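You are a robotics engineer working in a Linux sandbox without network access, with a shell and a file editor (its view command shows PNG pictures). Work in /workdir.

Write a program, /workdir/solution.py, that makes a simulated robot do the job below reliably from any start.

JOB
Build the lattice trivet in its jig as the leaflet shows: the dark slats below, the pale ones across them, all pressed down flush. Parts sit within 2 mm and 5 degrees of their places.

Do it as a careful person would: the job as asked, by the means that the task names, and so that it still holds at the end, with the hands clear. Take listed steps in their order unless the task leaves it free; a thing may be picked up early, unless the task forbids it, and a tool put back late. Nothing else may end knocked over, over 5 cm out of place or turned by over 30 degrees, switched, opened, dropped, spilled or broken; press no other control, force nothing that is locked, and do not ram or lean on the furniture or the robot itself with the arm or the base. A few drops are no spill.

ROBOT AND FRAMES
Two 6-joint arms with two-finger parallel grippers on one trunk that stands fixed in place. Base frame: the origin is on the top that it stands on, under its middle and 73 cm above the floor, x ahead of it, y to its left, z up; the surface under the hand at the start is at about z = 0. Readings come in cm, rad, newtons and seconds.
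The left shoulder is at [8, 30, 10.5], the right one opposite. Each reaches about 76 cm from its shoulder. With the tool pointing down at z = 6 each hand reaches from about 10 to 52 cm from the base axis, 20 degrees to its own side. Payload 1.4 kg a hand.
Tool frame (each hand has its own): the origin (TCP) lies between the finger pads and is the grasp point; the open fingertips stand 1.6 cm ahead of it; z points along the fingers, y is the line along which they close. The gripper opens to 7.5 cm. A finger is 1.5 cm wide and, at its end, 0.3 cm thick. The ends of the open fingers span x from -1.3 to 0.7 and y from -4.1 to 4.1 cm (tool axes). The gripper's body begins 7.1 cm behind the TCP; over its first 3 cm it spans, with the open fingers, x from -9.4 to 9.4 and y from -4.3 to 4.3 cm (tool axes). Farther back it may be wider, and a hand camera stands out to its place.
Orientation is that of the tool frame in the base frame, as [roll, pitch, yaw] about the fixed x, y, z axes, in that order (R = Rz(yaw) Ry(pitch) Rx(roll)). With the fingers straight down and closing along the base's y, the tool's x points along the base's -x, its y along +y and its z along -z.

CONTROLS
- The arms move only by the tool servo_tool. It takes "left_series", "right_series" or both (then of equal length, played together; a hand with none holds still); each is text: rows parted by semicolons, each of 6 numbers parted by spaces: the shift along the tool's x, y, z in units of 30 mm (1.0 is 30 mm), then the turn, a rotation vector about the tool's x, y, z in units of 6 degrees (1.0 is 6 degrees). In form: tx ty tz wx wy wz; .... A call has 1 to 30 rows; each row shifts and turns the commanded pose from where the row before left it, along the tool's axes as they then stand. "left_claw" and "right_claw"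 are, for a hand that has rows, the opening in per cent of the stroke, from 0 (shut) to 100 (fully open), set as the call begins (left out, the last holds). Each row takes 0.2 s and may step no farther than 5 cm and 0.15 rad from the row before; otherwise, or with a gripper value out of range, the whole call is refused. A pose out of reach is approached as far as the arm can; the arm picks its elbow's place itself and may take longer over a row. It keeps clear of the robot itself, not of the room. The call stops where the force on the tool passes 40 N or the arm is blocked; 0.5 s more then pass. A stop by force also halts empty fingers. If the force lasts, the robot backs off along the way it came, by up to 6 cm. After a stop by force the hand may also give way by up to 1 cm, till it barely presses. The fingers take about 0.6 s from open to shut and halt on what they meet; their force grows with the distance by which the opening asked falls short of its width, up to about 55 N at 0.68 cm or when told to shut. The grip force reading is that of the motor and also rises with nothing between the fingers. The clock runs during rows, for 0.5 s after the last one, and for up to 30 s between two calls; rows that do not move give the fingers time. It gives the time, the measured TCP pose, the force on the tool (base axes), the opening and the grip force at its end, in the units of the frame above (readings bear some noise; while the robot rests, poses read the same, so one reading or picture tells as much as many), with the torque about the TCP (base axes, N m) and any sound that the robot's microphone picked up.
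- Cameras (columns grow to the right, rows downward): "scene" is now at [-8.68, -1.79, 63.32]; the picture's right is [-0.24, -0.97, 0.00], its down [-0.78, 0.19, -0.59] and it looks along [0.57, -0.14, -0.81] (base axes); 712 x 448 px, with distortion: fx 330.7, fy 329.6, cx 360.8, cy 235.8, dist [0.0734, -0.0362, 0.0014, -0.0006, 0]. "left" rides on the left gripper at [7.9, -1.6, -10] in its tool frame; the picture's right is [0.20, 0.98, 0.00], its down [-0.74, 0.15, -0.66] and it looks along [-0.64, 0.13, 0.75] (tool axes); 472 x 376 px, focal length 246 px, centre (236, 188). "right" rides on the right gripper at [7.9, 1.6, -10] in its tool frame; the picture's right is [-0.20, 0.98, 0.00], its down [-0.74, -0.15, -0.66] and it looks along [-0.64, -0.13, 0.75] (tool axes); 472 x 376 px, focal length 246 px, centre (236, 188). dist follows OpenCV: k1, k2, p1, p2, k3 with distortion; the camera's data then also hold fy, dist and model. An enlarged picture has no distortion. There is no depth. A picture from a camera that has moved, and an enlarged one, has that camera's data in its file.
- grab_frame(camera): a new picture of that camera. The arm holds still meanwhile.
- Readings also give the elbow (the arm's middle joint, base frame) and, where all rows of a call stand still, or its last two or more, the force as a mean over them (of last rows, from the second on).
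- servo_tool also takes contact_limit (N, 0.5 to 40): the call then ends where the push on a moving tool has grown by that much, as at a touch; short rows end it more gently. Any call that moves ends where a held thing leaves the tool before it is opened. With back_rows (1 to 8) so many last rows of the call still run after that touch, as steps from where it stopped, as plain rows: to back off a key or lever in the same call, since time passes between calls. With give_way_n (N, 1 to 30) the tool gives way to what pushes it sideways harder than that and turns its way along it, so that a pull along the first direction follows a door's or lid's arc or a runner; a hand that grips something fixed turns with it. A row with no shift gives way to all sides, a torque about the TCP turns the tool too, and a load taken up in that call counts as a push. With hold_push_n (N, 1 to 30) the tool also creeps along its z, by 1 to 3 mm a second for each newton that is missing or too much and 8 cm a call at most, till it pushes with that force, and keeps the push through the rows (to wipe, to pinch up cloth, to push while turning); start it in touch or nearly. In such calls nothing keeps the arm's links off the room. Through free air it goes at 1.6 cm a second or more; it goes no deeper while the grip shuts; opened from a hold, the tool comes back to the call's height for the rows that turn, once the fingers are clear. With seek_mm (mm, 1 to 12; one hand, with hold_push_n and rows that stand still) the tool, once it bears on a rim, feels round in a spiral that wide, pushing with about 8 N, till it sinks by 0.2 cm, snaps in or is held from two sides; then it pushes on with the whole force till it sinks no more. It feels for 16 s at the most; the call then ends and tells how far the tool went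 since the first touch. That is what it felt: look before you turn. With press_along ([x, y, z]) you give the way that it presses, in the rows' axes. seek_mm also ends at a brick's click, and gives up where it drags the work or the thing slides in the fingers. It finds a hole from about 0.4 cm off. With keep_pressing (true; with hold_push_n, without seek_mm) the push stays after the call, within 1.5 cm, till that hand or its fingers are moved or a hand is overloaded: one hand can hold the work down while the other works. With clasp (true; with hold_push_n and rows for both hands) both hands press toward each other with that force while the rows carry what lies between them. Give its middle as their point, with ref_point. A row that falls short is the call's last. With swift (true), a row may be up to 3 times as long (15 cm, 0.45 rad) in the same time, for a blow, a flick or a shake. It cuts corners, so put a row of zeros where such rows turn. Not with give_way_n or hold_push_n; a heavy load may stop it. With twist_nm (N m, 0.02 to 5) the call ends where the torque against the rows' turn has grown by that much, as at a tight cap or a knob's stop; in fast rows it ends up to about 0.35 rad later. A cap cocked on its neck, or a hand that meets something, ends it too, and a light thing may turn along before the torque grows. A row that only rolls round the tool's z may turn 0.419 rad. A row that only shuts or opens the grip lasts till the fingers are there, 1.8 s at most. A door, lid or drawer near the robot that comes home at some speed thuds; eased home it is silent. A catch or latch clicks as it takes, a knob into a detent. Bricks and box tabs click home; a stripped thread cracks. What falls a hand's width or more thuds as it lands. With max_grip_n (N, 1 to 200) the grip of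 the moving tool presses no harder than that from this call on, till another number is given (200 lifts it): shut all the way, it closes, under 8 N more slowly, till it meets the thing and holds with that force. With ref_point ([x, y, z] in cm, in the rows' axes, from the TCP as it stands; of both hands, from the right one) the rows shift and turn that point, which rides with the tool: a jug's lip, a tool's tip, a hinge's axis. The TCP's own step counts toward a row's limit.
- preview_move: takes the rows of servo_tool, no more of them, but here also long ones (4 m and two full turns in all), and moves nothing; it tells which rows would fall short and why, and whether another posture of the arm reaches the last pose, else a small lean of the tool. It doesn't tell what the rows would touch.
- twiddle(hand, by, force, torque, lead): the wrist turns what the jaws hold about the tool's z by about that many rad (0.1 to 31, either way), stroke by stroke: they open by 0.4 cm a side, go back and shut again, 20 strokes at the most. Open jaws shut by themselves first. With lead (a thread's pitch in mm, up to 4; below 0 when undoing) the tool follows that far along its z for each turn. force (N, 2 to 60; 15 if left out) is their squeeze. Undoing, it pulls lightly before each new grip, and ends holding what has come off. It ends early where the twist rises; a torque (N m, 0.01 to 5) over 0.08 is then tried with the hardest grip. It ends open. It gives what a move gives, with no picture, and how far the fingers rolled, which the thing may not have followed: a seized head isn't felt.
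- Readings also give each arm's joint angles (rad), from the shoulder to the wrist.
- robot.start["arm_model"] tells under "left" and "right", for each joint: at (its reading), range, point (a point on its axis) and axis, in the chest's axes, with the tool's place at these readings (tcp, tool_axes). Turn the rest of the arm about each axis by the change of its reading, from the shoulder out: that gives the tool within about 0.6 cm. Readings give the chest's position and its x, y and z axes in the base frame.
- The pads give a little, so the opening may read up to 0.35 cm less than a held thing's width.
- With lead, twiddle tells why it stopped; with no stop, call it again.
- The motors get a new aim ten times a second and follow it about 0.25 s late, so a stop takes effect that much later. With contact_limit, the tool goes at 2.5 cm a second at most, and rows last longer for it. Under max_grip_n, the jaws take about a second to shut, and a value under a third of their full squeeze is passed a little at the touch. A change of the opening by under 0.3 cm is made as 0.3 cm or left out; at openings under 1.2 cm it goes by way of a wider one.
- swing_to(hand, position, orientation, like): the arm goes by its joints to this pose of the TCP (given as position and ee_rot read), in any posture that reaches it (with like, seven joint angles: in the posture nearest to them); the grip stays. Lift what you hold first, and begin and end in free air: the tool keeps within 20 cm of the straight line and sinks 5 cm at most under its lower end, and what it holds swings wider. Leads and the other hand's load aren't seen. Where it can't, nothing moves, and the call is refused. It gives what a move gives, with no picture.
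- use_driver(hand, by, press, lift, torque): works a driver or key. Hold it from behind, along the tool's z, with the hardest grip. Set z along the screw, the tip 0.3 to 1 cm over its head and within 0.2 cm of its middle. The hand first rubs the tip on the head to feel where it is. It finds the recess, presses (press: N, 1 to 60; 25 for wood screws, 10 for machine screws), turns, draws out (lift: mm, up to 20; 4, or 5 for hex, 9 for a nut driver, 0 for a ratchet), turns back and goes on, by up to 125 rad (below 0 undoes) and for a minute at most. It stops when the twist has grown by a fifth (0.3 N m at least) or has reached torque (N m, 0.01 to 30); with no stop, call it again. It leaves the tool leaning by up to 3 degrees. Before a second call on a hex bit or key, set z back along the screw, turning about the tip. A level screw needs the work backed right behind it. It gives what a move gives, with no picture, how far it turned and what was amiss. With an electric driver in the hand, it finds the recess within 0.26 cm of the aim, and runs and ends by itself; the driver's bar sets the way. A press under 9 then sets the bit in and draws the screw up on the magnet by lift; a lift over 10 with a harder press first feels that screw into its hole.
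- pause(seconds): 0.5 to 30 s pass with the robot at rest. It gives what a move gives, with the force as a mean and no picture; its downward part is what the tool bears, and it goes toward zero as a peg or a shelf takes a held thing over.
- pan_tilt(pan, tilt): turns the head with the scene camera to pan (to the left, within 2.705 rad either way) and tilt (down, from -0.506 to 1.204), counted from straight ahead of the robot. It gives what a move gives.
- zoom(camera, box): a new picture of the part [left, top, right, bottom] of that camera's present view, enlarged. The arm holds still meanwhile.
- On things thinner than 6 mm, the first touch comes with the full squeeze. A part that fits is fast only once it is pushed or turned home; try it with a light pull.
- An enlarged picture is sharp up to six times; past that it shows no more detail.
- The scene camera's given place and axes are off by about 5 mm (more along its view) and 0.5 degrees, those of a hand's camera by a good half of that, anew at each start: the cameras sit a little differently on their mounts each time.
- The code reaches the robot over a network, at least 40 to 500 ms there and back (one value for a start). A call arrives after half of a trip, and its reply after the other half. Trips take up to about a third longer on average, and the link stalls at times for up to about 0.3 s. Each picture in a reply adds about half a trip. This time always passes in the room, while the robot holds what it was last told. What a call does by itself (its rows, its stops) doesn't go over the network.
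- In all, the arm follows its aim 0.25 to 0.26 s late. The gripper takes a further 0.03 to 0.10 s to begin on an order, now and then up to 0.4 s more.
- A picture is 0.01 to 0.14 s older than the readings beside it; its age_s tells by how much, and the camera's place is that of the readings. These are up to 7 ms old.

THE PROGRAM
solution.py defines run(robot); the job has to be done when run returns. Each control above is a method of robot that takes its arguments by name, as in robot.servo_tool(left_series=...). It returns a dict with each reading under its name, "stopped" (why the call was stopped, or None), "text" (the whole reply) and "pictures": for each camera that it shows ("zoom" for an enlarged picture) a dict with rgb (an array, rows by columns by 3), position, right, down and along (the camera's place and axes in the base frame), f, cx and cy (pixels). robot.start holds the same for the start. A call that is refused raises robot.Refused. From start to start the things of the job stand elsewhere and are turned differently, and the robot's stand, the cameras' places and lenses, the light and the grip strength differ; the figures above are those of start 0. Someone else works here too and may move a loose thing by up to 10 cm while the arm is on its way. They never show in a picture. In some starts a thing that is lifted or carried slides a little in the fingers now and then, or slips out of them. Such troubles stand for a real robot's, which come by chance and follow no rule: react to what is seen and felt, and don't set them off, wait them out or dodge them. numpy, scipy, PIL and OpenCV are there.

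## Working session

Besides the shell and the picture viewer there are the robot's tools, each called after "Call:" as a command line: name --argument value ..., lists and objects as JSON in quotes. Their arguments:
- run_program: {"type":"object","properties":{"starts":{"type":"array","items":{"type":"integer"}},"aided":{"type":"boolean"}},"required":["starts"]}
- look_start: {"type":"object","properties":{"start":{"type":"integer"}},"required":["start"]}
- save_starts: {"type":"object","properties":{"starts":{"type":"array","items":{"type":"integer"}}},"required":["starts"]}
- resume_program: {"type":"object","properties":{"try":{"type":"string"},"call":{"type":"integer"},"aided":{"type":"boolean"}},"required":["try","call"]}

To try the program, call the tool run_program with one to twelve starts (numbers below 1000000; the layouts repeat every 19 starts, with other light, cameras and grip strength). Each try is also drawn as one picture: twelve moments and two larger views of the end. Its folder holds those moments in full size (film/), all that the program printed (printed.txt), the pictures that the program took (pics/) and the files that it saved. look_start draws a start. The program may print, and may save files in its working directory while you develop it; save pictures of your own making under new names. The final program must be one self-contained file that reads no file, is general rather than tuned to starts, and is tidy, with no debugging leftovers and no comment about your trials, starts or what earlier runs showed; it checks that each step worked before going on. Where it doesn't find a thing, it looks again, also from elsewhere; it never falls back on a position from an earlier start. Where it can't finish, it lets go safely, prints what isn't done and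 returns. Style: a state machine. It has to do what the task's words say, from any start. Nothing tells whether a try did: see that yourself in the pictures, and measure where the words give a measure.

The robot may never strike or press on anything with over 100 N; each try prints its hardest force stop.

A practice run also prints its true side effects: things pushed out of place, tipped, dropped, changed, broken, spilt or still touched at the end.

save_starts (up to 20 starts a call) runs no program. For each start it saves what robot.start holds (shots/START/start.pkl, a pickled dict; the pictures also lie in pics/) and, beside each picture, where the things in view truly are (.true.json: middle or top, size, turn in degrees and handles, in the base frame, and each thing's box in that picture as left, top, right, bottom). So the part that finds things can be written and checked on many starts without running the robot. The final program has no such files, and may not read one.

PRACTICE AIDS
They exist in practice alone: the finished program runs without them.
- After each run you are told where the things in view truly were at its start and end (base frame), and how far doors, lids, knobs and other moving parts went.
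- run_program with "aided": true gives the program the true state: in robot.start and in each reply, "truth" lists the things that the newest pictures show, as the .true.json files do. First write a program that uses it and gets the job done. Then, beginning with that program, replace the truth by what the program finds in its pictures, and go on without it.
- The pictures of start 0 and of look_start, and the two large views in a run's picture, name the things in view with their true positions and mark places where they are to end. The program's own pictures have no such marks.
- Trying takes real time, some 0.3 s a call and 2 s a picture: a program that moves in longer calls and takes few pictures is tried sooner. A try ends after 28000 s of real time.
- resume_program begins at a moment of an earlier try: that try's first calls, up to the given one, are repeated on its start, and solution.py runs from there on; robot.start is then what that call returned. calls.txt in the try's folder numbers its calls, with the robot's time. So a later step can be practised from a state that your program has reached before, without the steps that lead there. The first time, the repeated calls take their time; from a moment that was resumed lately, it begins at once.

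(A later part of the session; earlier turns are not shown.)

```bash
cd /workdir && cat src/40_arm.py
```

```text
# ------------------------------------------------------------------- the arms

LIMITS = np.array([[-2.58, -1.536, 0.035, -1.536, 0.035, -2.059], [3.02, 2.06, 3.05, 1.536, 3.107, 2.059]])
PARKED = np.array([-1.7, 0.15, 1.45, 1.4, np.pi / 2, 0])
DOWN = pose(R=np.diag([-1.0, 1, -1]))
OPEN, TIP = 7.5, 1.6
MOST_LEAD = 2 * DEG
STIFFNESS = np.array([8000, 8000, 8000, 1000, 1000, 1000])  # N cm per rad
UPPER_ARM, FOREARM, WRIST, HAND = 26.4, np.array([-6, 0, 24.5]), 7.4, np.array([4.4, 0, 16.62])

# Sections of a finger: z in the tool frame, its ends along x and its thickness.
FINGER = np.array([(1.6, -0.55, 0.62, 0.27), (1.1, -0.95, 0.64, 0.33), (0.6, -1.35, 0.65, 0.42), (0, -1.85, 0.65, 0.52),
                   (-1.15, -2.8, 0.66, 0.72), (-2.3, -3.9, 0.7, 1.2), (-4.6, -6.8, 1.0, 2.2), (-6.5, -9.4, 1.5, 2.9)])


def make_fingertips():
    """The outline of the open fingers as the hand camera sees it."""
    edges = []
    for side in (-1, 1):
        a, b, c, d, e, f = np.array([(0.55, 0, 1.6), (-0.53, 0, 1.62), (-2.57, 0, -0.93), (0.64, 0.27, 1.42),
                                     (0.66, 0.72, -1.15), (0.69, 2.15, -4.63)]) * [1, side, 1] + EY * side * OPEN / 2
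        edges += [(a, b, -side * EY, EZ, 0), (b, c, -side * EY, unit(EZ - EX), 0),
                  (d, e, EX, side * EY, 0), (e, f, EX, side * EY, 0)]
    return Shape('finger', edges, [[(-9, -4, -30), (0, 4, -20)]], spacing=0.15)


FINGERTIPS = make_fingertips()
TRUNK = [[(-6, -6, 0), (6, 6, 60)], [(0, 24, 0), (12, 36, 16)], [(0, -36, 0), (12, -24, 16)],
         [(1, 19, 0), (11, 41, 0.6)], [(1, -41, 0), (11, -19, 0.6)]]
FIXTURES = [Thing(Shape('robot', [], TRUNK), pose())]


def finger_points(gap, side):
    return np.array([(x, side * (gap / 2 + y), z) for z, low, high, thick in FINGER
                     for x in np.linspace(low, high, 2 + int(min(high - low, 4) / 0.9)) for y in (0, thick)])


def hand_points(gap):
    body = list(itertools.product(np.linspace(-9.4, 9.4, 7), (-4.3, 0, 4.3), (-7.1, -11.5)))
    return np.vstack([finger_points(gap, -1), finger_points(gap, 1), body])


def hand_shape(gap):
    boxes = [[(-9.4, -4.3, -11.5), (9.9, 4.3, -6.5)], [(-9, -4.3, -21), (0, 4.3, -11.5)]]
    for front, (back, low, high, thick) in zip(FINGER[:, 0], FINGER[1:]):
        boxes += [[(low, y, back), (high, y + thick, front)] for y in (-gap / 2 - thick, gap / 2)]
    return Shape('robot', [], boxes)


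def slat_points(kind):
    along = np.linspace(-kind.length / 2, kind.length / 2, int(kind.length) + 1)
    return np.array(list(itertools.product(along, (-THICK / 2, THICK / 2), (-HIGH / 2, HIGH / 2))))


def distance_from(things, points, radii=0.0):
    """How far the points (or balls) keep from the things and the table."""
    nearest = (points[:, 2] - radii).min()
    for thing in things:
        local, boxes = apply(inv(thing.pose), points), thing.shape.boxes
        rough = box_distance(local, np.array([[boxes[:, 0].min(0), boxes[:, 1].max(0)]])) - radii
        close = rough < min(nearest, 3)
        if close.any():
            nearest = min(nearest, (box_distance(local[close], boxes) - (radii + 0 * rough)[close]).min())
    return min(nearest, 3)


class Trouble(Exception):
    """A step did not work as planned."""


class Arm:
    """One arm: its readings, the model that turns them into true poses, and its moves."""

    ERROR_SPREAD = np.array([0.035] * 6 + [0.01] * 3 + [0.8, 0.8, 0.15, 0.002, 0.002] + [0.05] * 3 + [0.004] * 3)

    def __init__(self, robot, name):
        self.robot, self.name, self.side = robot, name, 1 if name == 'left' else -1
        along = unit(np.array([-0.643, 0.134 * self.side, 0.754]))
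        right = unit(np.cross(along, EZ))
        self.fingertip_mount = pose([7.89, -1.655 * self.side, -9.885], np.c_[right, np.cross(along, right), along])
        self.load = self.reference = None
        self.forget_calibration()
        self.take(robot.start)
        self.aim = self.joints

    # Kinematics as the motors see them.

    def links(self, q):
        """The elbow, the two wrist joints and the tool's pose."""
        R = rot('z', -self.side * q[0])
        elbow = [6, 30 * self.side, 10.5] + R @ (2 * EX + rot('y', q[1]) @ EZ * UPPER_ARM)
        pitch = elbow + R @ rot('y', q[1] + q[2]) @ FOREARM
        R = R @ rot('y', q[1] + q[2] + q[3])
        wrist = pitch + R @ EZ * WRIST
        R = R @ rot('x', self.side * (np.pi / 2 - q[4])) @ rot('z', -self.side * q[5])
        return elbow, pitch, wrist, pose(wrist + R @ HAND, R)

    def nominal(self, q):
        return self.links(q)[-1]

    def solve(self, T):
        w = T[:3, 3] - T[:3, :3] @ HAND - [6, 30 * self.side, 10.5]
        azimuth = np.arctan2(w[1], w[0])
        R = rot('z', -azimuth) @ T[:3, :3]
        pitch = np.arctan2(R[0, 2], R[2, 2]) % (2 * np.pi)
        out, up = np.hypot(*w[:2]) - 2 - WRIST * np.sin(pitch), w[2] - WRIST * np.cos(pitch)
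        forearm = np.linalg.norm(FOREARM)
        cosine = (out ** 2 + up ** 2 - UPPER_ARM ** 2 - forearm ** 2) / (2 * UPPER_ARM * forearm)
        bend = np.arccos(np.clip(cosine, -1, 1))
        shoulder = np.arctan2(out, up) - np.arctan2(forearm * np.sin(bend), UPPER_ARM + forearm * np.cos(bend))
        elbow = bend - np.arctan2(FOREARM[0], FOREARM[2])
        return np.array([-self.side * azimuth, shoulder, elbow, pitch - shoulder - elbow,
                         np.pi / 2 + self.side * np.arcsin(R[1, 2]), -self.side * np.arctan2(R[1, 0], R[1, 1])])

    # The true pose: joint offsets, sag, the base's place and the camera's mount are estimated.

    def bends(self, q, errors):
        fore = np.sin(q[1] + q[2] - 0.24)
        return errors[:6] + np.r_[0, errors[6:9] * [np.sin(q[1]) + 0.7 * fore, fore, np.sin(q[1:4].sum())], 0, 0]

    def tool_at(self, q, errors=None):
        errors = self.errors if errors is None else errors
        return from_vector(np.r_[errors[9:14], 0]) @ self.nominal(q + self.bends(q, errors))

    def mount(self, errors=None):
        return from_vector((self.errors if errors is None else errors)[14:]) @ self.fingertip_mount

    def joints_for(self, T):
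        q = self.solve(inv(from_vector(np.r_[self.errors[9:14], 0])) @ T)
        return q - self.bends(q - self.bends(q, self.errors), self.errors)

    def margins(self, q):
        """How far the posture keeps from the ends of the joints' travel and from a stretched elbow."""
        return np.concatenate([q - LIMITS[0], LIMITS[1] - q, [(q[2] - 0.5) / 3, (2.7 - q[2]) / 3]])

    def margin(self, q):
        return self.margins(q).min()

    @property
    def tool(self):
        return self.tool_at(self.joints)

    @property
    def quarter(self):
        """The attitude that the slat in the hand has when the tool points down."""
        return quarter_turns(-self.load.pose[2, :3])

    def forget_calibration(self):
        self.errors, self.sightings, self.calibrated = np.zeros(len(self.ERROR_SPREAD)), [], False

    def calibrate(self, camera):
        """Refits the model to all true camera poses seen so far, the present one included."""
        self.sightings.append((self.joints, camera))

        def misfit(errors):
            gaps = [to_vector(inv(self.tool_at(q, errors)) @ seen @ inv(self.mount(errors)))
                    for q, seen in self.sightings]
            return np.r_[np.ravel(gaps / np.array([0.06, 0.06, 0.06, 0.003, 0.003, 0.005])), errors / self.ERROR_SPREAD]

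        self.errors = least_squares(misfit, self.errors, x_scale=self.ERROR_SPREAD).x

    # The hand camera.

    def look(self):
        """A picture from the hand camera, with the hand itself left out of all fits."""
        picture = self.robot.grab_frame(camera=self.name)['pictures'][self.name]
        if not self.sightings:
            view = View(picture, self.fingertip_mount)
            guesses = view.search(FINGERTIPS, [pose()], view.across_view(1.4, 0.08))
            fit = best_fit(view.refine(FINGERTIPS, T, [0.4] * 3 + [0.004] * 3, prior=pose()) for T in guesses)
            if fit.quality > 0.5:
                self.fingertip_mount = inv(fit.pose) @ self.fingertip_mount
        view = View(picture, self.tool @ self.mount())
        for side in (-1, 1):
            points = finger_points(self.gap, side)
            for part in (points[:, 2] > -1.2, points[:, 2] < -1.1):
                view.hide(apply(self.tool, points[part]))
        view.hidden[285:] = 1
        return view

    def enlarge(self, view, pixels):
        """An enlargement of the part of the present view that holds these pixels."""
        box = np.clip([pixels.min(0) - 25, pixels.max(0) + 25], 0, view.hidden.shape[::-1]).astype(int)
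        close = View(self.robot.zoom(camera=self.name, box=box.ravel().tolist())['pictures']['zoom'], view.camera)
        scale = close.focal / view.focal
        warp = np.c_[np.eye(2) * scale, close.centre - scale * view.centre]
        close.hidden = cv2.warpAffine(view.hidden, warp, close.hidden.shape[::-1], flags=cv2.INTER_NEAREST)
        return close

    # Keeping clear.

    def clearance(self, q, things, gap, load=None):
        """How far the arm, with the fingers so far open and a slat in them, keeps from the things."""
        T = self.tool_at(q)
        elbow, pitch, wrist, _ = self.links(q)
        balls = np.vstack([np.linspace(elbow, pitch, 5), wrist, apply(T, [-4.4, 0, -13])])
        points = hand_points(gap)
        if load:
            points = np.vstack([points, apply(load.pose, slat_points(load.shape))])
        things = things + FIXTURES
        return min(distance_from(things, apply(T, points)), distance_from(things, balls, 4.5))

    def as_things(self, q, gap):
        """The arm in this posture as something that the other arm has to keep clear of."""
        elbow, pitch, wrist, _ = self.links(q)
        forearm = Shape('robot', [], [(point - 4, point + 4) for point in [*np.linspace(elbow, pitch, 5), wrist]])
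        return [Thing(hand_shape(gap), self.tool_at(q)), Thing(forearm, pose())]

    def raised(self, q, height):
        """The posture that much higher; the tool leans outward and draws back where the arm needs it."""
        T = pose(EZ * height) @ self.tool_at(q)
        out = rot('z', -self.side * q[0])
        lean = back = 0
        for _ in range(60):
            R = out @ rot('y', -lean) @ out.T @ T[:3, :3]
            higher = self.joints_for(pose(T[:3, 3] - back * out[:, 0], R))
            if higher[3] > LIMITS[1, 3] - 0.03:
                lean += 1.5 * DEG
            elif higher[2] < min(q[2], 0.6) - 0.05:
                back += 0.2
            else:
                break
        return higher

    def between(self, a, b, pace=1.0):
        """Postures along the straight way through joint space, about a row apart."""
        d = to_vector(inv(self.nominal(a)) @ self.nominal(b))
        count = max(np.linalg.norm(d[:3]) / 2.8, np.linalg.norm(d[3:]) / 0.1, abs(b - a).max() / 0.08) / pace
        return list(np.linspace(a, b, int(count) + 2)[1:])

    def is_free(self, path, things, gap, need):
        return all(self.margin(q) > -0.015 and self.clearance(q, things, gap, self.load) > need for q in path)

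    def exits(self, q, things, gap):
        """Free ways from a posture into the open: upward, or back along the tool, and on to the folded arm."""
        need = min(self.clearance(q, things, gap, self.load) - 0.3, 1.0)
        heights = np.arange(1.5, 17, 1.5)
        ways = [[q]]
        for chain in ((self.raised(q, h) for h in heights),
                      (self.joints_for(self.tool_at(q) @ pose(-EZ * h)) for h in heights)):
            chain = list(itertools.takewhile(lambda p: self.is_free([p], things, gap, need), chain))
            ways += [[q] + chain[:n] for n in sorted({2, 3, 5, 7, len(chain)}) if 0 < n <= len(chain)]
        for way in ways[::-1]:
            fold = self.between(way[-1], np.r_[q[0], PARKED[1:5], q[5]])
            if self.is_free(fold, things, gap, need):
                return ways + [way + fold]
        return ways

    def route(self, goal, things, gap):
        """A free way to the goal: straight if it can be, else out, across and in."""
        pairs = list(itertools.product(self.exits(self.aim, things, gap), self.exits(goal, things, gap)))
        pairs.sort(key=lambda pair: len(pair[0]) + len(pair[1]))
        for need in (2.4, 1.0, 0.4):
            for out, back in pairs:
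                across = self.between(out[-1], back[-1])
                if self.is_free([out[-1]] + across[::-1], things, gap, need):
                    return out[1:] + across + back[-2::-1]
        raise Trouble('no free way for the %s arm' % self.name)

    # Moving.

    def take(self, reply):
        read = lambda key: reply['%s_%s' % (self.name, key)]
        self.joints = self.solve(pose(read('position'), Rotation.from_euler('xyz', read('ee_rot')).as_matrix()))
        self.gap, self.angles = read('finger_gap'), list(read('joint angles'))
        self.force = np.array(read('wrist_force'))  #D

    def send(self, path, gap=None):
        """One call that runs through the postures, one a row. Returns why it was stopped, if it was."""
        poses = [self.nominal(q) for q in [self.aim] + path]
        rows = [to_vector(inv(a) @ b) / np.repeat([3, 6 * DEG], 3) for a, b in zip(poses, poses[1:])]
        options = {self.name + '_series': '; '.join(' '.join('%.5f' % v for v in row) for row in rows)}
        if gap is not None:
            options[self.name + '_claw'] = float(np.clip(gap / OPEN * 100, 0, 100))
        reply = self.robot.servo_tool(**options)
        self.take(reply)
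        stopped = reply['stopped'] or next((key for key in reply if 'out of reach' in key), None)
        self.aim = path[-1]
        if stopped:
            self.reset_aim()
        return stopped

    def reset_aim(self):
        """After a stop the commanded pose is not known: this commands the pose in which the arm stands."""
        self.aim, T = self.joints, self.nominal(self.joints)
        with contextlib.suppress(self.robot.Refused):
            self.take(self.robot.swing_to(hand=self.name, position=T[:3, 3].tolist(), like=self.angles,
                                          orientation=Rotation.from_matrix(T[:3, :3]).as_euler('xyz').tolist()))

    def follow(self, path, gap=None, rest=1):
        """Runs through the postures and rests for some rows. Raises Trouble if the arm was stopped on the way."""
        steps = [self.aim]
        for q in path:
            steps += self.between(steps[-1], np.clip(q, LIMITS[0] + 0.004, LIMITS[1] - 0.004), pace=1.15)
        steps = steps[1:] + steps[-1:] * rest
        for first in range(0, len(steps), 30):
            stopped = self.send(steps[first:first + 30], gap)
            if stopped:
                raise Trouble('the %s arm was stopped (%s)' % (self.name, stopped))

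    def set_gap(self, gap):
        self.follow([], gap, rest=4)

    def travel(self, goal, things, gap=None):
        self.follow(self.route(goal, things, self.gap if gap is None else gap), gap, rest=2)

    def slide_to(self, T, gap=None, step=0.8):
        """Moves the tool along a straight line, keeping the lead that the command has over the readings."""
        lead = np.clip(self.aim - self.joints, -MOST_LEAD / 2, MOST_LEAD / 2)
        start = self.tool
        d = to_vector(inv(start) @ T)
        count = int(max(np.linalg.norm(d[:3]), np.linalg.norm(d[3:]) * 20) / step) + 1
        path = [self.joints_for(start @ from_vector(d * k / count)) + lead for k in range(1, count + 1)]
        self.follow(path, gap, rest=2)

    def settle(self, T, points, tolerance, rounds=4):
        """Corrects for friction till these points of the tool stand over their places at T; tells if they do."""
        goal = self.joints_for(T)
        for left in range(rounds, -1, -1):
            miss = apply(self.tool, points) - apply(T, points)
            if np.linalg.norm(miss * [1, 1, 0.25], axis=1).max() < tolerance:
                return True
            if left:
                self.follow([goal + np.clip(self.aim - self.joints, -MOST_LEAD, MOST_LEAD)])
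        return False

    def lead_for(self, q, force):
        """By how much the command has to lead the soft joints, for the fingertips to push with this force."""
        tips = np.array([apply(self.nominal(q + step), EZ * TIP) for step in np.eye(7, 6, -1) * 1e-3])
        return (tips[1:] - tips[0]) / 1e-3 @ force / STIFFNESS

    def press(self, force):
        """Presses straight down where the hand stands; a command that merely lies deeper would also push sideways."""
        self.follow([self.joints + self.lead_for(self.joints, -EZ * force)], rest=2)
```

```bash
cd /workdir && cut -c1-150 runs/031_start205/calls.txt | sed -n 195,330p | awk '{print $1,$2,$3,$4,$5,$6,$7}' | cut -c1-80; ls runs/031_start205/pics | wc -l; cat tmp/around.py
```

```text
195 345.2 s servo_tool   
196 346.8 s servo_tool   
197 348.5 s servo_tool   
198 348.6 s grab_frame   
199 355.6 s servo_tool   
200 357.5 s servo_tool   
201 357.6 s grab_frame   
202 361.4 s pause   
203 368.2 s servo_tool   
204 369.1 s servo_tool   
205 370.5 s pan_tilt   
206 370.5 s grab_frame   
207 370.6 s zoom   
208 370.7 s zoom   
209 370.8 s zoom   
210 370.9 s zoom   
211 371.0 s zoom   
212 371.1 s zoom   
213 386.7 s pause   
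214 387.8 s pan_tilt   
215 387.8 s grab_frame   
216 387.9 s zoom   
217 388.0 s zoom   
218 388.1 s zoom   
219 388.2 s zoom   
220 388.3 s zoom   
221 388.4 s zoom   
222 404.0 s pause   
223 405.1 s pan_tilt   
224 405.1 s grab_frame   
225 405.2 s zoom   
226 405.3 s zoom   
227 405.4 s zoom   
228 405.5 s zoom   
229 405.6 s zoom   
230 405.7 s zoom   
231 420.1 s pause   
232 421.7 s pan_tilt   
233 421.8 s grab_frame   
234 421.9 s zoom   
235 422.0 s zoom   
236 422.1 s zoom   
237 422.2 s zoom   
238 422.3 s zoom   
239 422.4 s zoom   
240 437.3 s pause   
241 438.4 s pan_tilt   
242 438.4 s grab_frame   
243 438.5 s zoom   
244 438.6 s zoom   
245 438.7 s zoom   
246 438.8 s zoom   
247 438.9 s zoom   
248 439.0 s zoom   
249 454.1 s pause   
250 455.1 s pan_tilt   
251 455.2 s grab_frame   
252 455.3 s zoom   
253 455.4 s zoom   
254 455.5 s zoom   
255 455.6 s zoom   
256 455.7 s zoom   
257 455.8 s zoom   
258 471.0 s pause   
259 472.3 s pan_tilt   
260 472.4 s grab_frame   
261 472.4 s zoom   
262 472.6 s zoom   
263 472.6 s zoom   
264 472.8 s zoom   
265 472.9 s zoom   
266 472.9 s zoom   
267 487.6 s pause   
268 488.7 s pan_tilt   
269 488.8 s grab_frame   
270 488.9 s zoom   
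271 489.0 s zoom   
272 489.1 s zoom   
273 489.2 s zoom   
274 489.3 s zoom   
275 489.4 s zoom   
276 503.7 s pause   
277 504.8 s pan_tilt   
278 504.8 s grab_frame   
279 504.9 s zoom   
280 505.0 s zoom   
281 505.1 s zoom   
282 505.2 s zoom   
283 505.3 s zoom   
284 505.4 s zoom   
285 518.7 s pause   
286 520.0 s pan_tilt   
287 520.0 s grab_frame   
288 520.1 s zoom   
289 520.2 s zoom   
290 520.3 s zoom   
291 520.4 s zoom   
292 520.5 s zoom   
293 520.6 s zoom   
294 535.2 s pause   
295 536.3 s pan_tilt   
296 536.3 s grab_frame   
297 536.4 s zoom   
298 536.5 s zoom   
299 536.6 s zoom   
300 536.7 s zoom   
301 536.8 s zoom   
302 536.9 s zoom   
303 552.2 s pause   
304 553.3 s pan_tilt   
305 553.3 s grab_frame   
306 553.4 s zoom   
307 553.5 s zoom   
308 553.6 s zoom   
309 553.7 s zoom   
310 553.8 s zoom   
311 553.9 s zoom   
312 568.9 s pause   
313 570.5 s pan_tilt   
314 570.5 s grab_frame   
315 570.6 s zoom   
316 570.7 s zoom   
317 570.8 s zoom   
318 570.9 s zoom   
319 571.0 s zoom   
320 571.1 s zoom   
321 585.8 s pause   
322 586.9 s pan_tilt   
323 586.9 s grab_frame   
324 587.0 s zoom   
325 587.1 s zoom   
326 587.2 s zoom   
327 587.3 s zoom   
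328 587.4 s zoom   
329 587.5 s zoom   
330 601.6 s pause   
550
import sys,glob,cv2,numpy as np,os
rows=[]
for run,call,offs in [a.split(':') for a in sys.argv[1:]]:
    d='/workdir/runs/'+run;L=[l.split() for l in open(d+'/calls.txt')]
    F=[f for f in sorted(glob.glob(d+'/pics/*.png')) if not os.path.basename(f).startswith('000')]
    C=[int(l[0]) for l in L if l[3] in('grab_frame','zoom')];assert len(C)==len(F),(len(C),len(F))
    k=max(i for i,c in enumerate(C) if c<=int(call));ims=[]
    for o in eval(offs):
        im=cv2.resize(cv2.imread(F[k+o]),(472,376),interpolation=cv2.INTER_AREA)
        cv2.putText(im,run[-3:]+' call %d '%C[k+o]+os.path.basename(F[k+o])[4:-4],(4,20),0,.7,(0,255,255),2);ims.append(im)
    rows.append(np.hstack(ims))
cv2.imwrite('/workdir/tmp/b.png',np.vstack(rows))
```

```bash
cd /workdir && sed -n 150,204p runs/031_start205/calls.txt | awk '{printf "%s %s %s | ", $1,$2,$4}'; echo; python3 tmp/around.py 031_start205:201:-11,-10,-9,-8 031_start205:201:-7,-6,-5,-4 031_start205:201:-3,-2,-1,0
```

```text
150 248.2 grab_frame | 151 249.5 servo_tool | 152 250.8 servo_tool | 153 252.6 servo_tool | 154 254.2 servo_tool | 155 254.2 grab_frame | 156 261.1 servo_tool | 157 262.1 servo_tool | 158 263.1 pan_tilt | 159 263.2 grab_frame | 160 263.3 zoom | 161 263.4 zoom | 162 263.5 zoom | 163 263.6 zoom | 164 263.7 zoom | 165 263.8 zoom | 166 282.4 servo_tool | 167 288.0 servo_tool | 168 288.0 grab_frame | 169 290.4 servo_tool | 170 291.4 servo_tool | 171 292.4 servo_tool | 172 292.4 grab_frame | 173 294.2 servo_tool | 174 295.1 servo_tool | 175 296.7 pause | 176 298.1 servo_tool | 177 299.4 servo_tool | 178 306.2 servo_tool | 179 312.5 servo_tool | 180 313.6 pan_tilt | 181 313.7 grab_frame | 182 313.8 zoom | 183 313.9 zoom | 184 314.0 zoom | 185 314.1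 zoom | 186 314.1 zoom | 187 314.2 zoom | 188 333.6 servo_tool | 189 339.1 servo_tool | 190 339.2 grab_frame | 191 341.4 servo_tool | 192 342.4 servo_tool | 193 342.4 grab_frame | 194 344.2 servo_tool | 195 345.2 servo_tool | 196 346.8 servo_tool | 197 348.5 servo_tool | 198 348.6 grab_frame | 199 355.6 servo_tool | 200 357.5 servo_tool | 201 357.6 grab_frame | 202 361.4 pause | 203 368.2 servo_tool | 204 369.1 servo_tool | 
```

View /workdir/tmp/b.png

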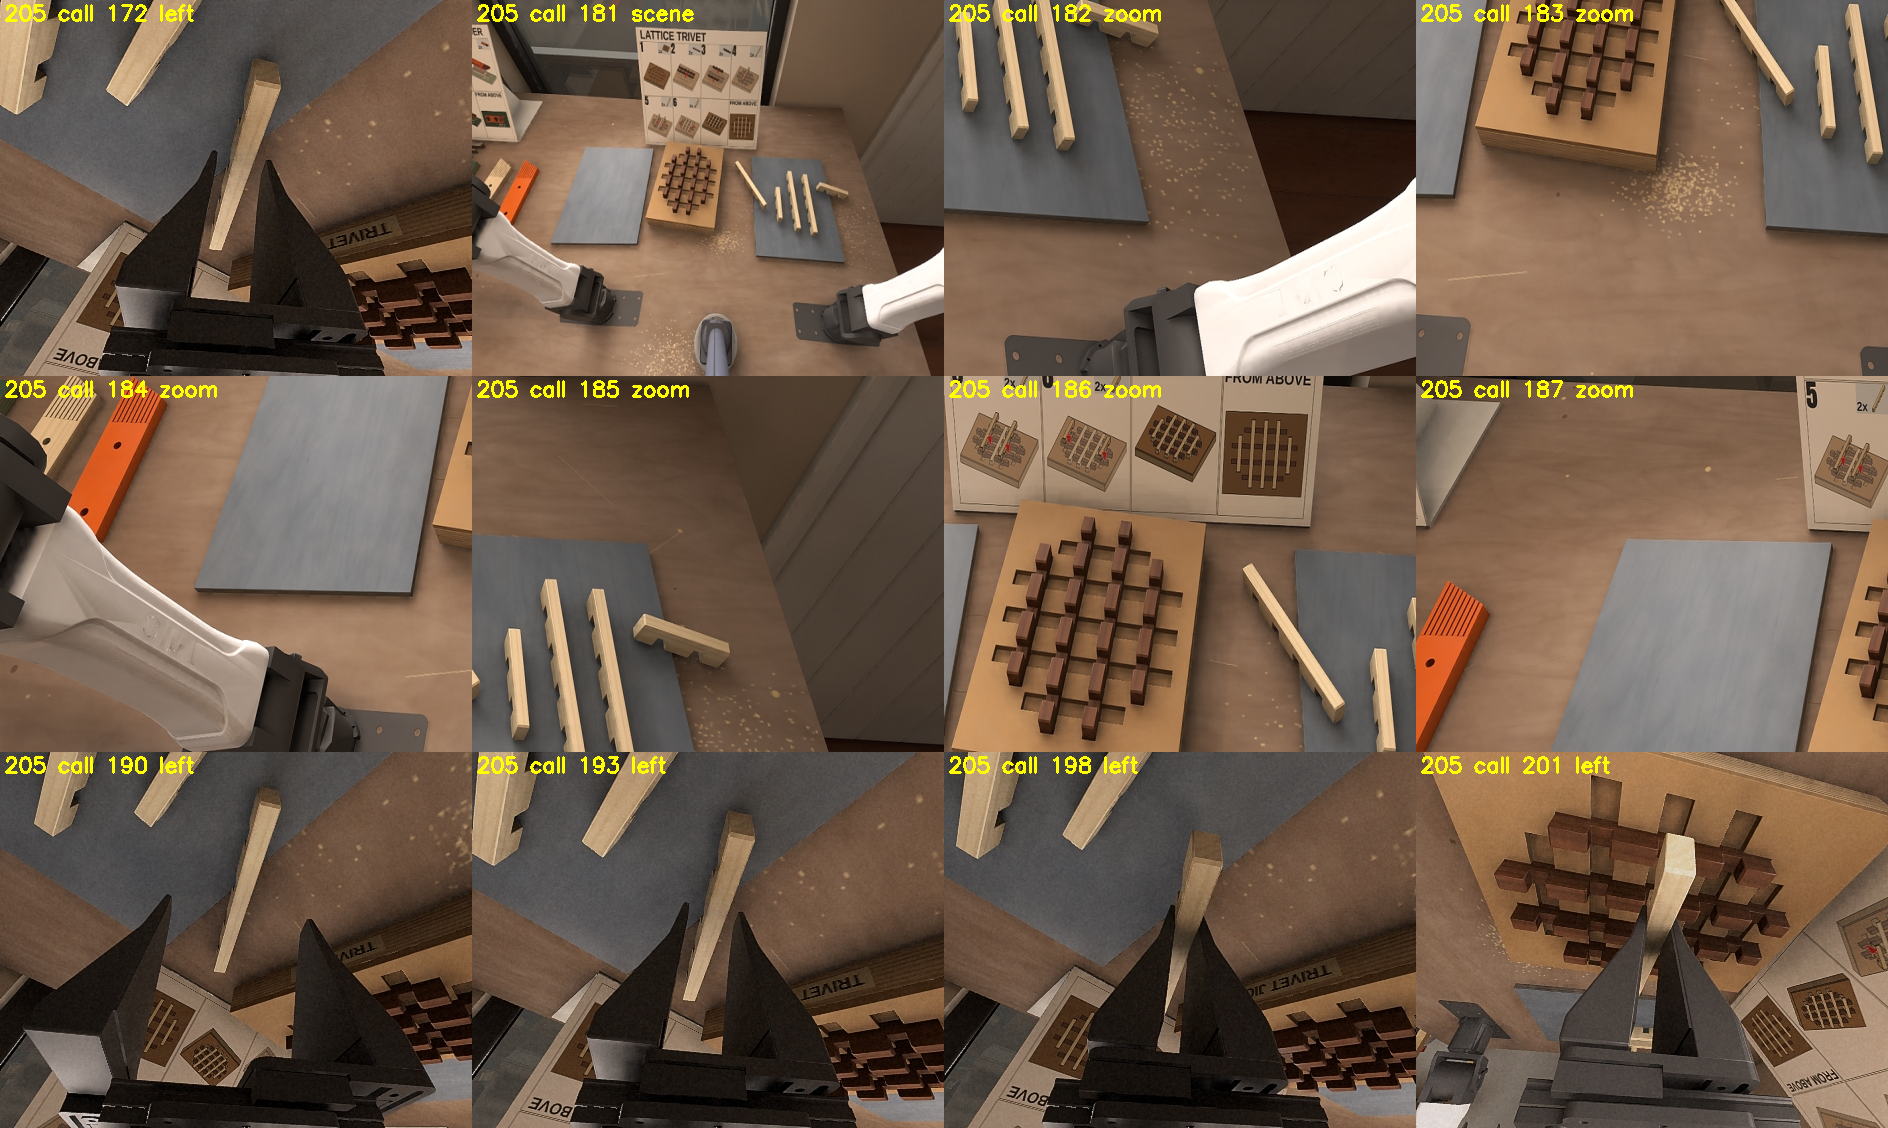

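```bash
cd /workdir && cat src/90_rec.py; sed -n 1,200p src/10_geometry.py; ls tmp | head -100; sed -n 198,203p runs/031_start205/calls.txt | cut -c1-400; ls runs/031_start205; ls runs/031_start205/pics | sed -n 150,190p
```

```text
import pickle, time
np.set_printoptions(precision=2,suppress=True,linewidth=250)
class Rec:
    def __init__(s,robot): s.r=robot;s.log=[('start',{},robot.start)];s.Refused=robot.Refused;s.start=robot.start;s.n=0;s.notes=[];s.out=open('debug.txt','w');s.t0=time.time()
    def __getattr__(s,n):
        def f(**k):
            r=getattr(s.r,n)(**k); s.n+=1; s.log.append((n,k,r))
            if r.get('stopped') or any('reach' in x or 'sound' in x or 'hear' in x for x in r): print(s.n,'REPLY',[l for l in r['text'].split('\n') if not l.startswith(('left_','right_','chest','head'))],file=s.out)
            return r
        return f
    def save(s): pickle.dump(s.log,open('log.pkl','wb'));pickle.dump(s.notes,open('notes.pkl','wb'));s.out.close()
def vd(A,B):
    d=to_vector(inv(A)@B); d[3:]/=DEG; return d
NAMES={JIG:'JIG',BOARD:'BOARD',LEAFLET:'LEAFLET',LONG_DARK:'LONG_DARK',SHORT_DARK:'SHORT_DARK',LONG_PALE:'LONG_PALE',SHORT_PALE:'SHORT_PALE'}
def dbg(job,*a,view=None,things=None):
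    R=job.robot
    if a[0]=='>': a=a+('t %.0f cpu %.0f'%(time.time()-R.t0,time.process_time()),)
    print(R.n,*[str(x).replace('array','') for x in a],file=R.out,flush=True)
    if view is not None:
        things=[t for t in things or [] if t.pose is not None]
        R.notes.append(dict(n=R.n,tag=a[0],camera=view.camera,hidden=np.packbits(view.hidden),things=[(NAMES.get(t.shape),t.pose) for t in things],jig=job.jig,seated=[SLOTS.index(s) for s in job.seated],
            loose=[(NAMES[t.shape],t.pose) for t in job.loose],furniture=[(NAMES[t.shape],t.pose) for t in job.furniture],tools=[x.tool for x in job.arms],loads=[x.load and x.load.pose for x in job.arms]))
"""Builds the lattice trivet in its jig.

Lengths are in cm, angles in rad and poses are 4 x 4 matrices. The head camera
finds the jig and the slats, each arm is calibrated against the jig with its
hand camera, and a state machine (class Job) then sets one slat after another.
"""
import contextlib
import itertools
from collections import namedtuple

import cv2
import numpy as np
from scipy.optimize import least_squares
from scipy.spatial.transform import Rotation

# ------------------------------------------------------------------ geometry

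EX, EY, EZ = np.eye(3)
DEG = np.pi / 180


def rot(axis, angle):
    """Rotation matrix about the axis 'x', 'y' or 'z'."""
    c, s = np.cos(angle), np.sin(angle)
    i, j = {'x': (1, 2), 'y': (2, 0), 'z': (0, 1)}[axis]
    R = np.eye(3)
    R[i, i], R[i, j], R[j, i], R[j, j] = c, -s, s, c
    return R


def pose(position=(0, 0, 0), R=None):
    T = np.eye(4)
    T[:3, 3] = position
    if R is not None:
        T[:3, :3] = R
    return T


def turn(axis, angle):
    return pose(R=rot(axis, angle))


HALF_TURN = turn('z', np.pi)


def inv(T):
    return pose(-T[:3, :3].T @ T[:3, 3], T[:3, :3].T)


def apply(T, points):
    return np.asarray(points) @ T[:3, :3].T + T[:3, 3]


def from_vector(d):
    """Pose from a shift and a rotation vector."""
    return pose(d[:3], cv2.Rodrigues(np.array(d[3:], float))[0])


def to_vector(T):
    return np.r_[T[:3, 3], Rotation.from_matrix(T[:3, :3]).as_rotvec()]


def unit(v):
    return v / np.maximum(np.linalg.norm(v, axis=-1, keepdims=True), 1e-9)


def heading(T):
    return np.arctan2(T[1, 0], T[0, 0])


def levelled(T, z):
    return pose([T[0, 3], T[1, 3], z], rot('z', heading(T)))


def box_distance(points, boxes):
    """Signed distance of each point from the nearest of the boxes (low, high corner)."""
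    q = np.maximum(boxes[:, 0] - points[:, None], points[:, None] - boxes[:, 1])
    return (np.linalg.norm(np.maximum(q, 0), axis=2) + np.minimum(q.max(2), 0)).min(1)


def crosses(starts, ends, boxes):
    """Whether each segment passes through one of the boxes."""
    way = (ends - starts)[:, None] + 1e-9
    a, b = (boxes[:, 0] - starts[:, None]) / way, (boxes[:, 1] - starts[:, None]) / way
    enter, leave = np.minimum(a, b).max(2), np.maximum(a, b).min(2)
    return ((enter < leave) & (leave > 0) & (enter < 1)).any(1)


# -------------------------------------------------------------------- models

THICK, HIGH, NOTCH, PITCH = 1.2, 2.2, 1.3, 4.0
JIG_TOP, GROOVE_DEPTH, BOARD_TOP = 3.9, 0.5, 0.9


class Shape:
    """A rigid thing: points on its edges, to find it, and boxes that fill it.

    An edge is given by its ends, the normals of its two faces and its bevel.
    A bevel has two borders; the points of an edge stand for them by turns.
    """

    def __init__(self, look, edges, boxes, spacing=0.4):
        rows = []
        for p, q, face_a, face_b, bevel in edges:
            p, q = np.array(p, float), np.array(q, float)
            length = np.linalg.norm(q - p)
            count = max(4 if abs(p[1] - q[1]) == THICK else 1, round((length - 0.3) / spacing))
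            for k in range(count):
                point = p + (0.15 + (k + 0.5) / count * (length - 0.3)) * unit(q - p)
                rows.append(np.r_[point, unit(q - p), face_a, face_b, bevel, k % 2])
        self.look, self.edges, self.boxes = look, np.array(rows), np.array(boxes, float)


class Slat(Shape):
    """A kind of slat. Its x runs along it; its z points up in the finished trivet."""

    def __init__(self, name, look, length, notches):
        self.name, self.length = name, length
        self.notches = (np.arange(notches) - (notches - 1) / 2) * PITCH
        up = 1 if look == 'dark' else -1
        cuts = np.r_[-length / 2, (self.notches[:, None] + [-NOTCH / 2, NOTCH / 2]).ravel(), length / 2]
        profile = [(cuts[0], -1)]
        for i in range(len(cuts) - 1):
            profile += [(cuts[i], 1 - i % 2), (cuts[i + 1], 1 - i % 2)]
        profile = np.array([(x, 0, z * up * HIGH / 2) for x, z in profile + [(cuts[-1], -1)]])
        ahead = np.roll(profile, -1, 0)
        normals = up * np.cross(unit(ahead - profile), EY)
        edges = []
        for p, q, normal, before in zip(profile, ahead, normals, np.roll(normals, 1, 0)):
            for side in (-EY, EY):
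                edges.append((p + side * THICK / 2, q + side * THICK / 2, normal, side, 0.08))
            if p[2]:
                edges.append((p - EY * THICK / 2, p + EY * THICK / 2, normal, before, 0.12))
        spans = [(cuts[0], cuts[-1], -up)] + [(a, b, up) for a, b in cuts.reshape(-1, 2)]
        boxes = [[(a, -THICK / 2, min(0, z * HIGH / 2)), (b, THICK / 2, max(0, z * HIGH / 2))] for a, b, z in spans]
        super().__init__(look, edges, boxes)
        self.upper_part = Shape(look, [e for e in edges if e[0][2] + e[1][2] > -HIGH / 2 - 0.1], boxes)


LONG_DARK = Slat('long dark slat', 'dark', 21.0, 5)
SHORT_DARK = Slat('short dark slat', 'dark', 13.5, 3)
LONG_PALE = Slat('long pale slat', 'pale', 17.5, 4)
SHORT_PALE = Slat('short pale slat', 'pale', 9.5, 2)


class Slot:
    """The place of a slat in the jig's frame, and the leaflet's step that fills it.

    A slat that is a little off its place is caught at the height 'catch' above it.
    """

    def __init__(self, step, kind, place):
        self.step, self.kind, self.pose = step, kind, place
        self.catch = GROOVE_DEPTH if kind.look == 'dark' else HIGH / 2


SEAT = HIGH / 2 - GROOVE_DEPTH
SLOTS = ([Slot(step, kind, pose([0, v, SEAT]))
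          for step, kind, v in ((1, LONG_DARK, -2), (1, LONG_DARK, 2), (2, SHORT_DARK, -6), (2, SHORT_DARK, 6))]
         + [Slot(step, kind, pose([u, 0, SEAT], rot('z', np.pi / 2)))
            for step, kind, u in ((3, LONG_PALE, 0), (4, LONG_PALE, -4), (4, LONG_PALE, 4),
                                  (5, SHORT_PALE, -8), (5, SHORT_PALE, 8))])


def rim(x, y, half_x, half_y, outward=1):
    """The four upper edges of a block (outward = 1) or of a pocket (-1)."""
    corners = np.array([(x + i * half_x, y + j * half_y, 0) for i, j in ((1, -1), (1, 1), (-1, 1), (-1, -1))])
    return [(p, q, EZ, outward * np.cross(unit(q - p), EZ), 0) for p, q in zip(corners, np.roll(corners, -1, 0))]


def make_jig():
    """The jig; its origin is the middle of its top and its x runs along the dark slats."""
    grooves = np.array([(0, s.pose[1, 3], s.kind.length / 2 + 0.05, 0.65) if s.kind.look == 'dark'
                        else (s.pose[0, 3], 0, 0.8, s.kind.length / 2 + 0.25) for s in SLOTS])
    edges = rim(0, 0, 13, 10.5) + [e for groove in grooves for e in rim(*groove, outward=-1)]
    jig = Shape('jig', edges, [[(-13, -10.5, -JIG_TOP), (13, 10.5, 0)]], spacing=0.5)
    near = (abs(jig.edges[:, None, :2] - grooves[:, :2]) < grooves[:, 2:] + 0.15).all(2)
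    jig.edges = jig.edges[near.sum(1) < 2]
    return jig


JIG = make_jig()
BOARD = Shape('board', rim(0, 0, 12.5, 15.5), [[(-12.5, -15.5, -BOARD_TOP), (12.5, 15.5, 0)]], spacing=0.8)
LEAFLET = Shape('leaflet', rim(6, 0, 6, 21)[1:], [[(0, -21, -1), (31, 21, 0)]], spacing=0.8)
LEAFLET_SLOPE = 62 * DEG

Thing = namedtuple('Thing', 'shape pose')


def without(things, thing):
    return [other for other in things if other is not thing]


def assembly(slots, jig=np.eye(4)):
    """The jig with the slats that sit in these slots."""
    return [Thing(JIG, jig)] + [Thing(slot.kind, jig @ slot.pose) for slot in slots]


a.png
around.py
att.py
b.png
base.py
bias.pkl
bias.py
bias2.py
bias3.py
bias4.pkl
bias4.py
bias5.py
bias_029.pkl
cal.pkl
ctx.sh
d3.py
d58.py
d72.py
data.py
dev.py
drift.pkl
drift.py
drift2.py
ed.py
fing.pkl
grid.py
hd.py
hd0.txt
hd1.txt
insp.py
insp024.py
jigs.py
jigtruth.py
lf.py
ly.py
m0.png
m12.png
m18.png
m6.png
mc.py
mc_drop.txt
mc_drop2.txt
mc_jm.txt
mc_whole.txt
meas.py
meas27.py
mont.py
o1
o1.txt
o2
o2.txt
off.py
p1.py
p2.py
p3.py
plg.py
rep110.py
s.sh
seat.pkl
seatrep.py
seatstat.py
show.py
solution_024.py
solution_025.py
solution_027.py
solution_031.py
src_024
src_025
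src_027
src_031
src_before_tidy
stitched.pkl
t.py
t10.py
t11.py
t12.py
t13.py
t14.py
t15.py
t16.py
t17.py
t18.py
t19.py
t2.py
t20.py
t21.py
t22.py
t3.py
t4.py
t5.py
t6.py
t7.py
t8.py
t9.py
tip.pkl
tiptest.py
tiptest2.py
tru.py
v109.py
worlds.pkl
198 348.6 s grab_frame
199 355.6 s servo_tool
200 357.5 s servo_tool
201 357.6 s grab_frame
202 361.4 s pause
203 368.2 s servo_tool
calls.txt
film
film.png
pics
printed.txt
solution.py
215_zoom.png
219_left.json
219_left.png
222_left.json
222_left.png
227_left.json
227_left.png
231_left.json
231_left.png
236_scene.json
236_scene.png
237_zoom.json
237_zoom.png
238_zoom.json
238_zoom.png
239_zoom.json
239_zoom.png
240_zoom.json
240_zoom.png
241_zoom.json
241_zoom.png
242_zoom.json
242_zoom.png
245_scene.json
245_scene.png
246_zoom.json
246_zoom.png
247_zoom.json
247_zoom.png
248_zoom.json
248_zoom.png
249_zoom.json
249_zoom.png
250_zoom.json
250_zoom.png
251_zoom.json
251_zoom.png
254_scene.json
254_scene.png
255_zoom.json
255_zoom.png
```

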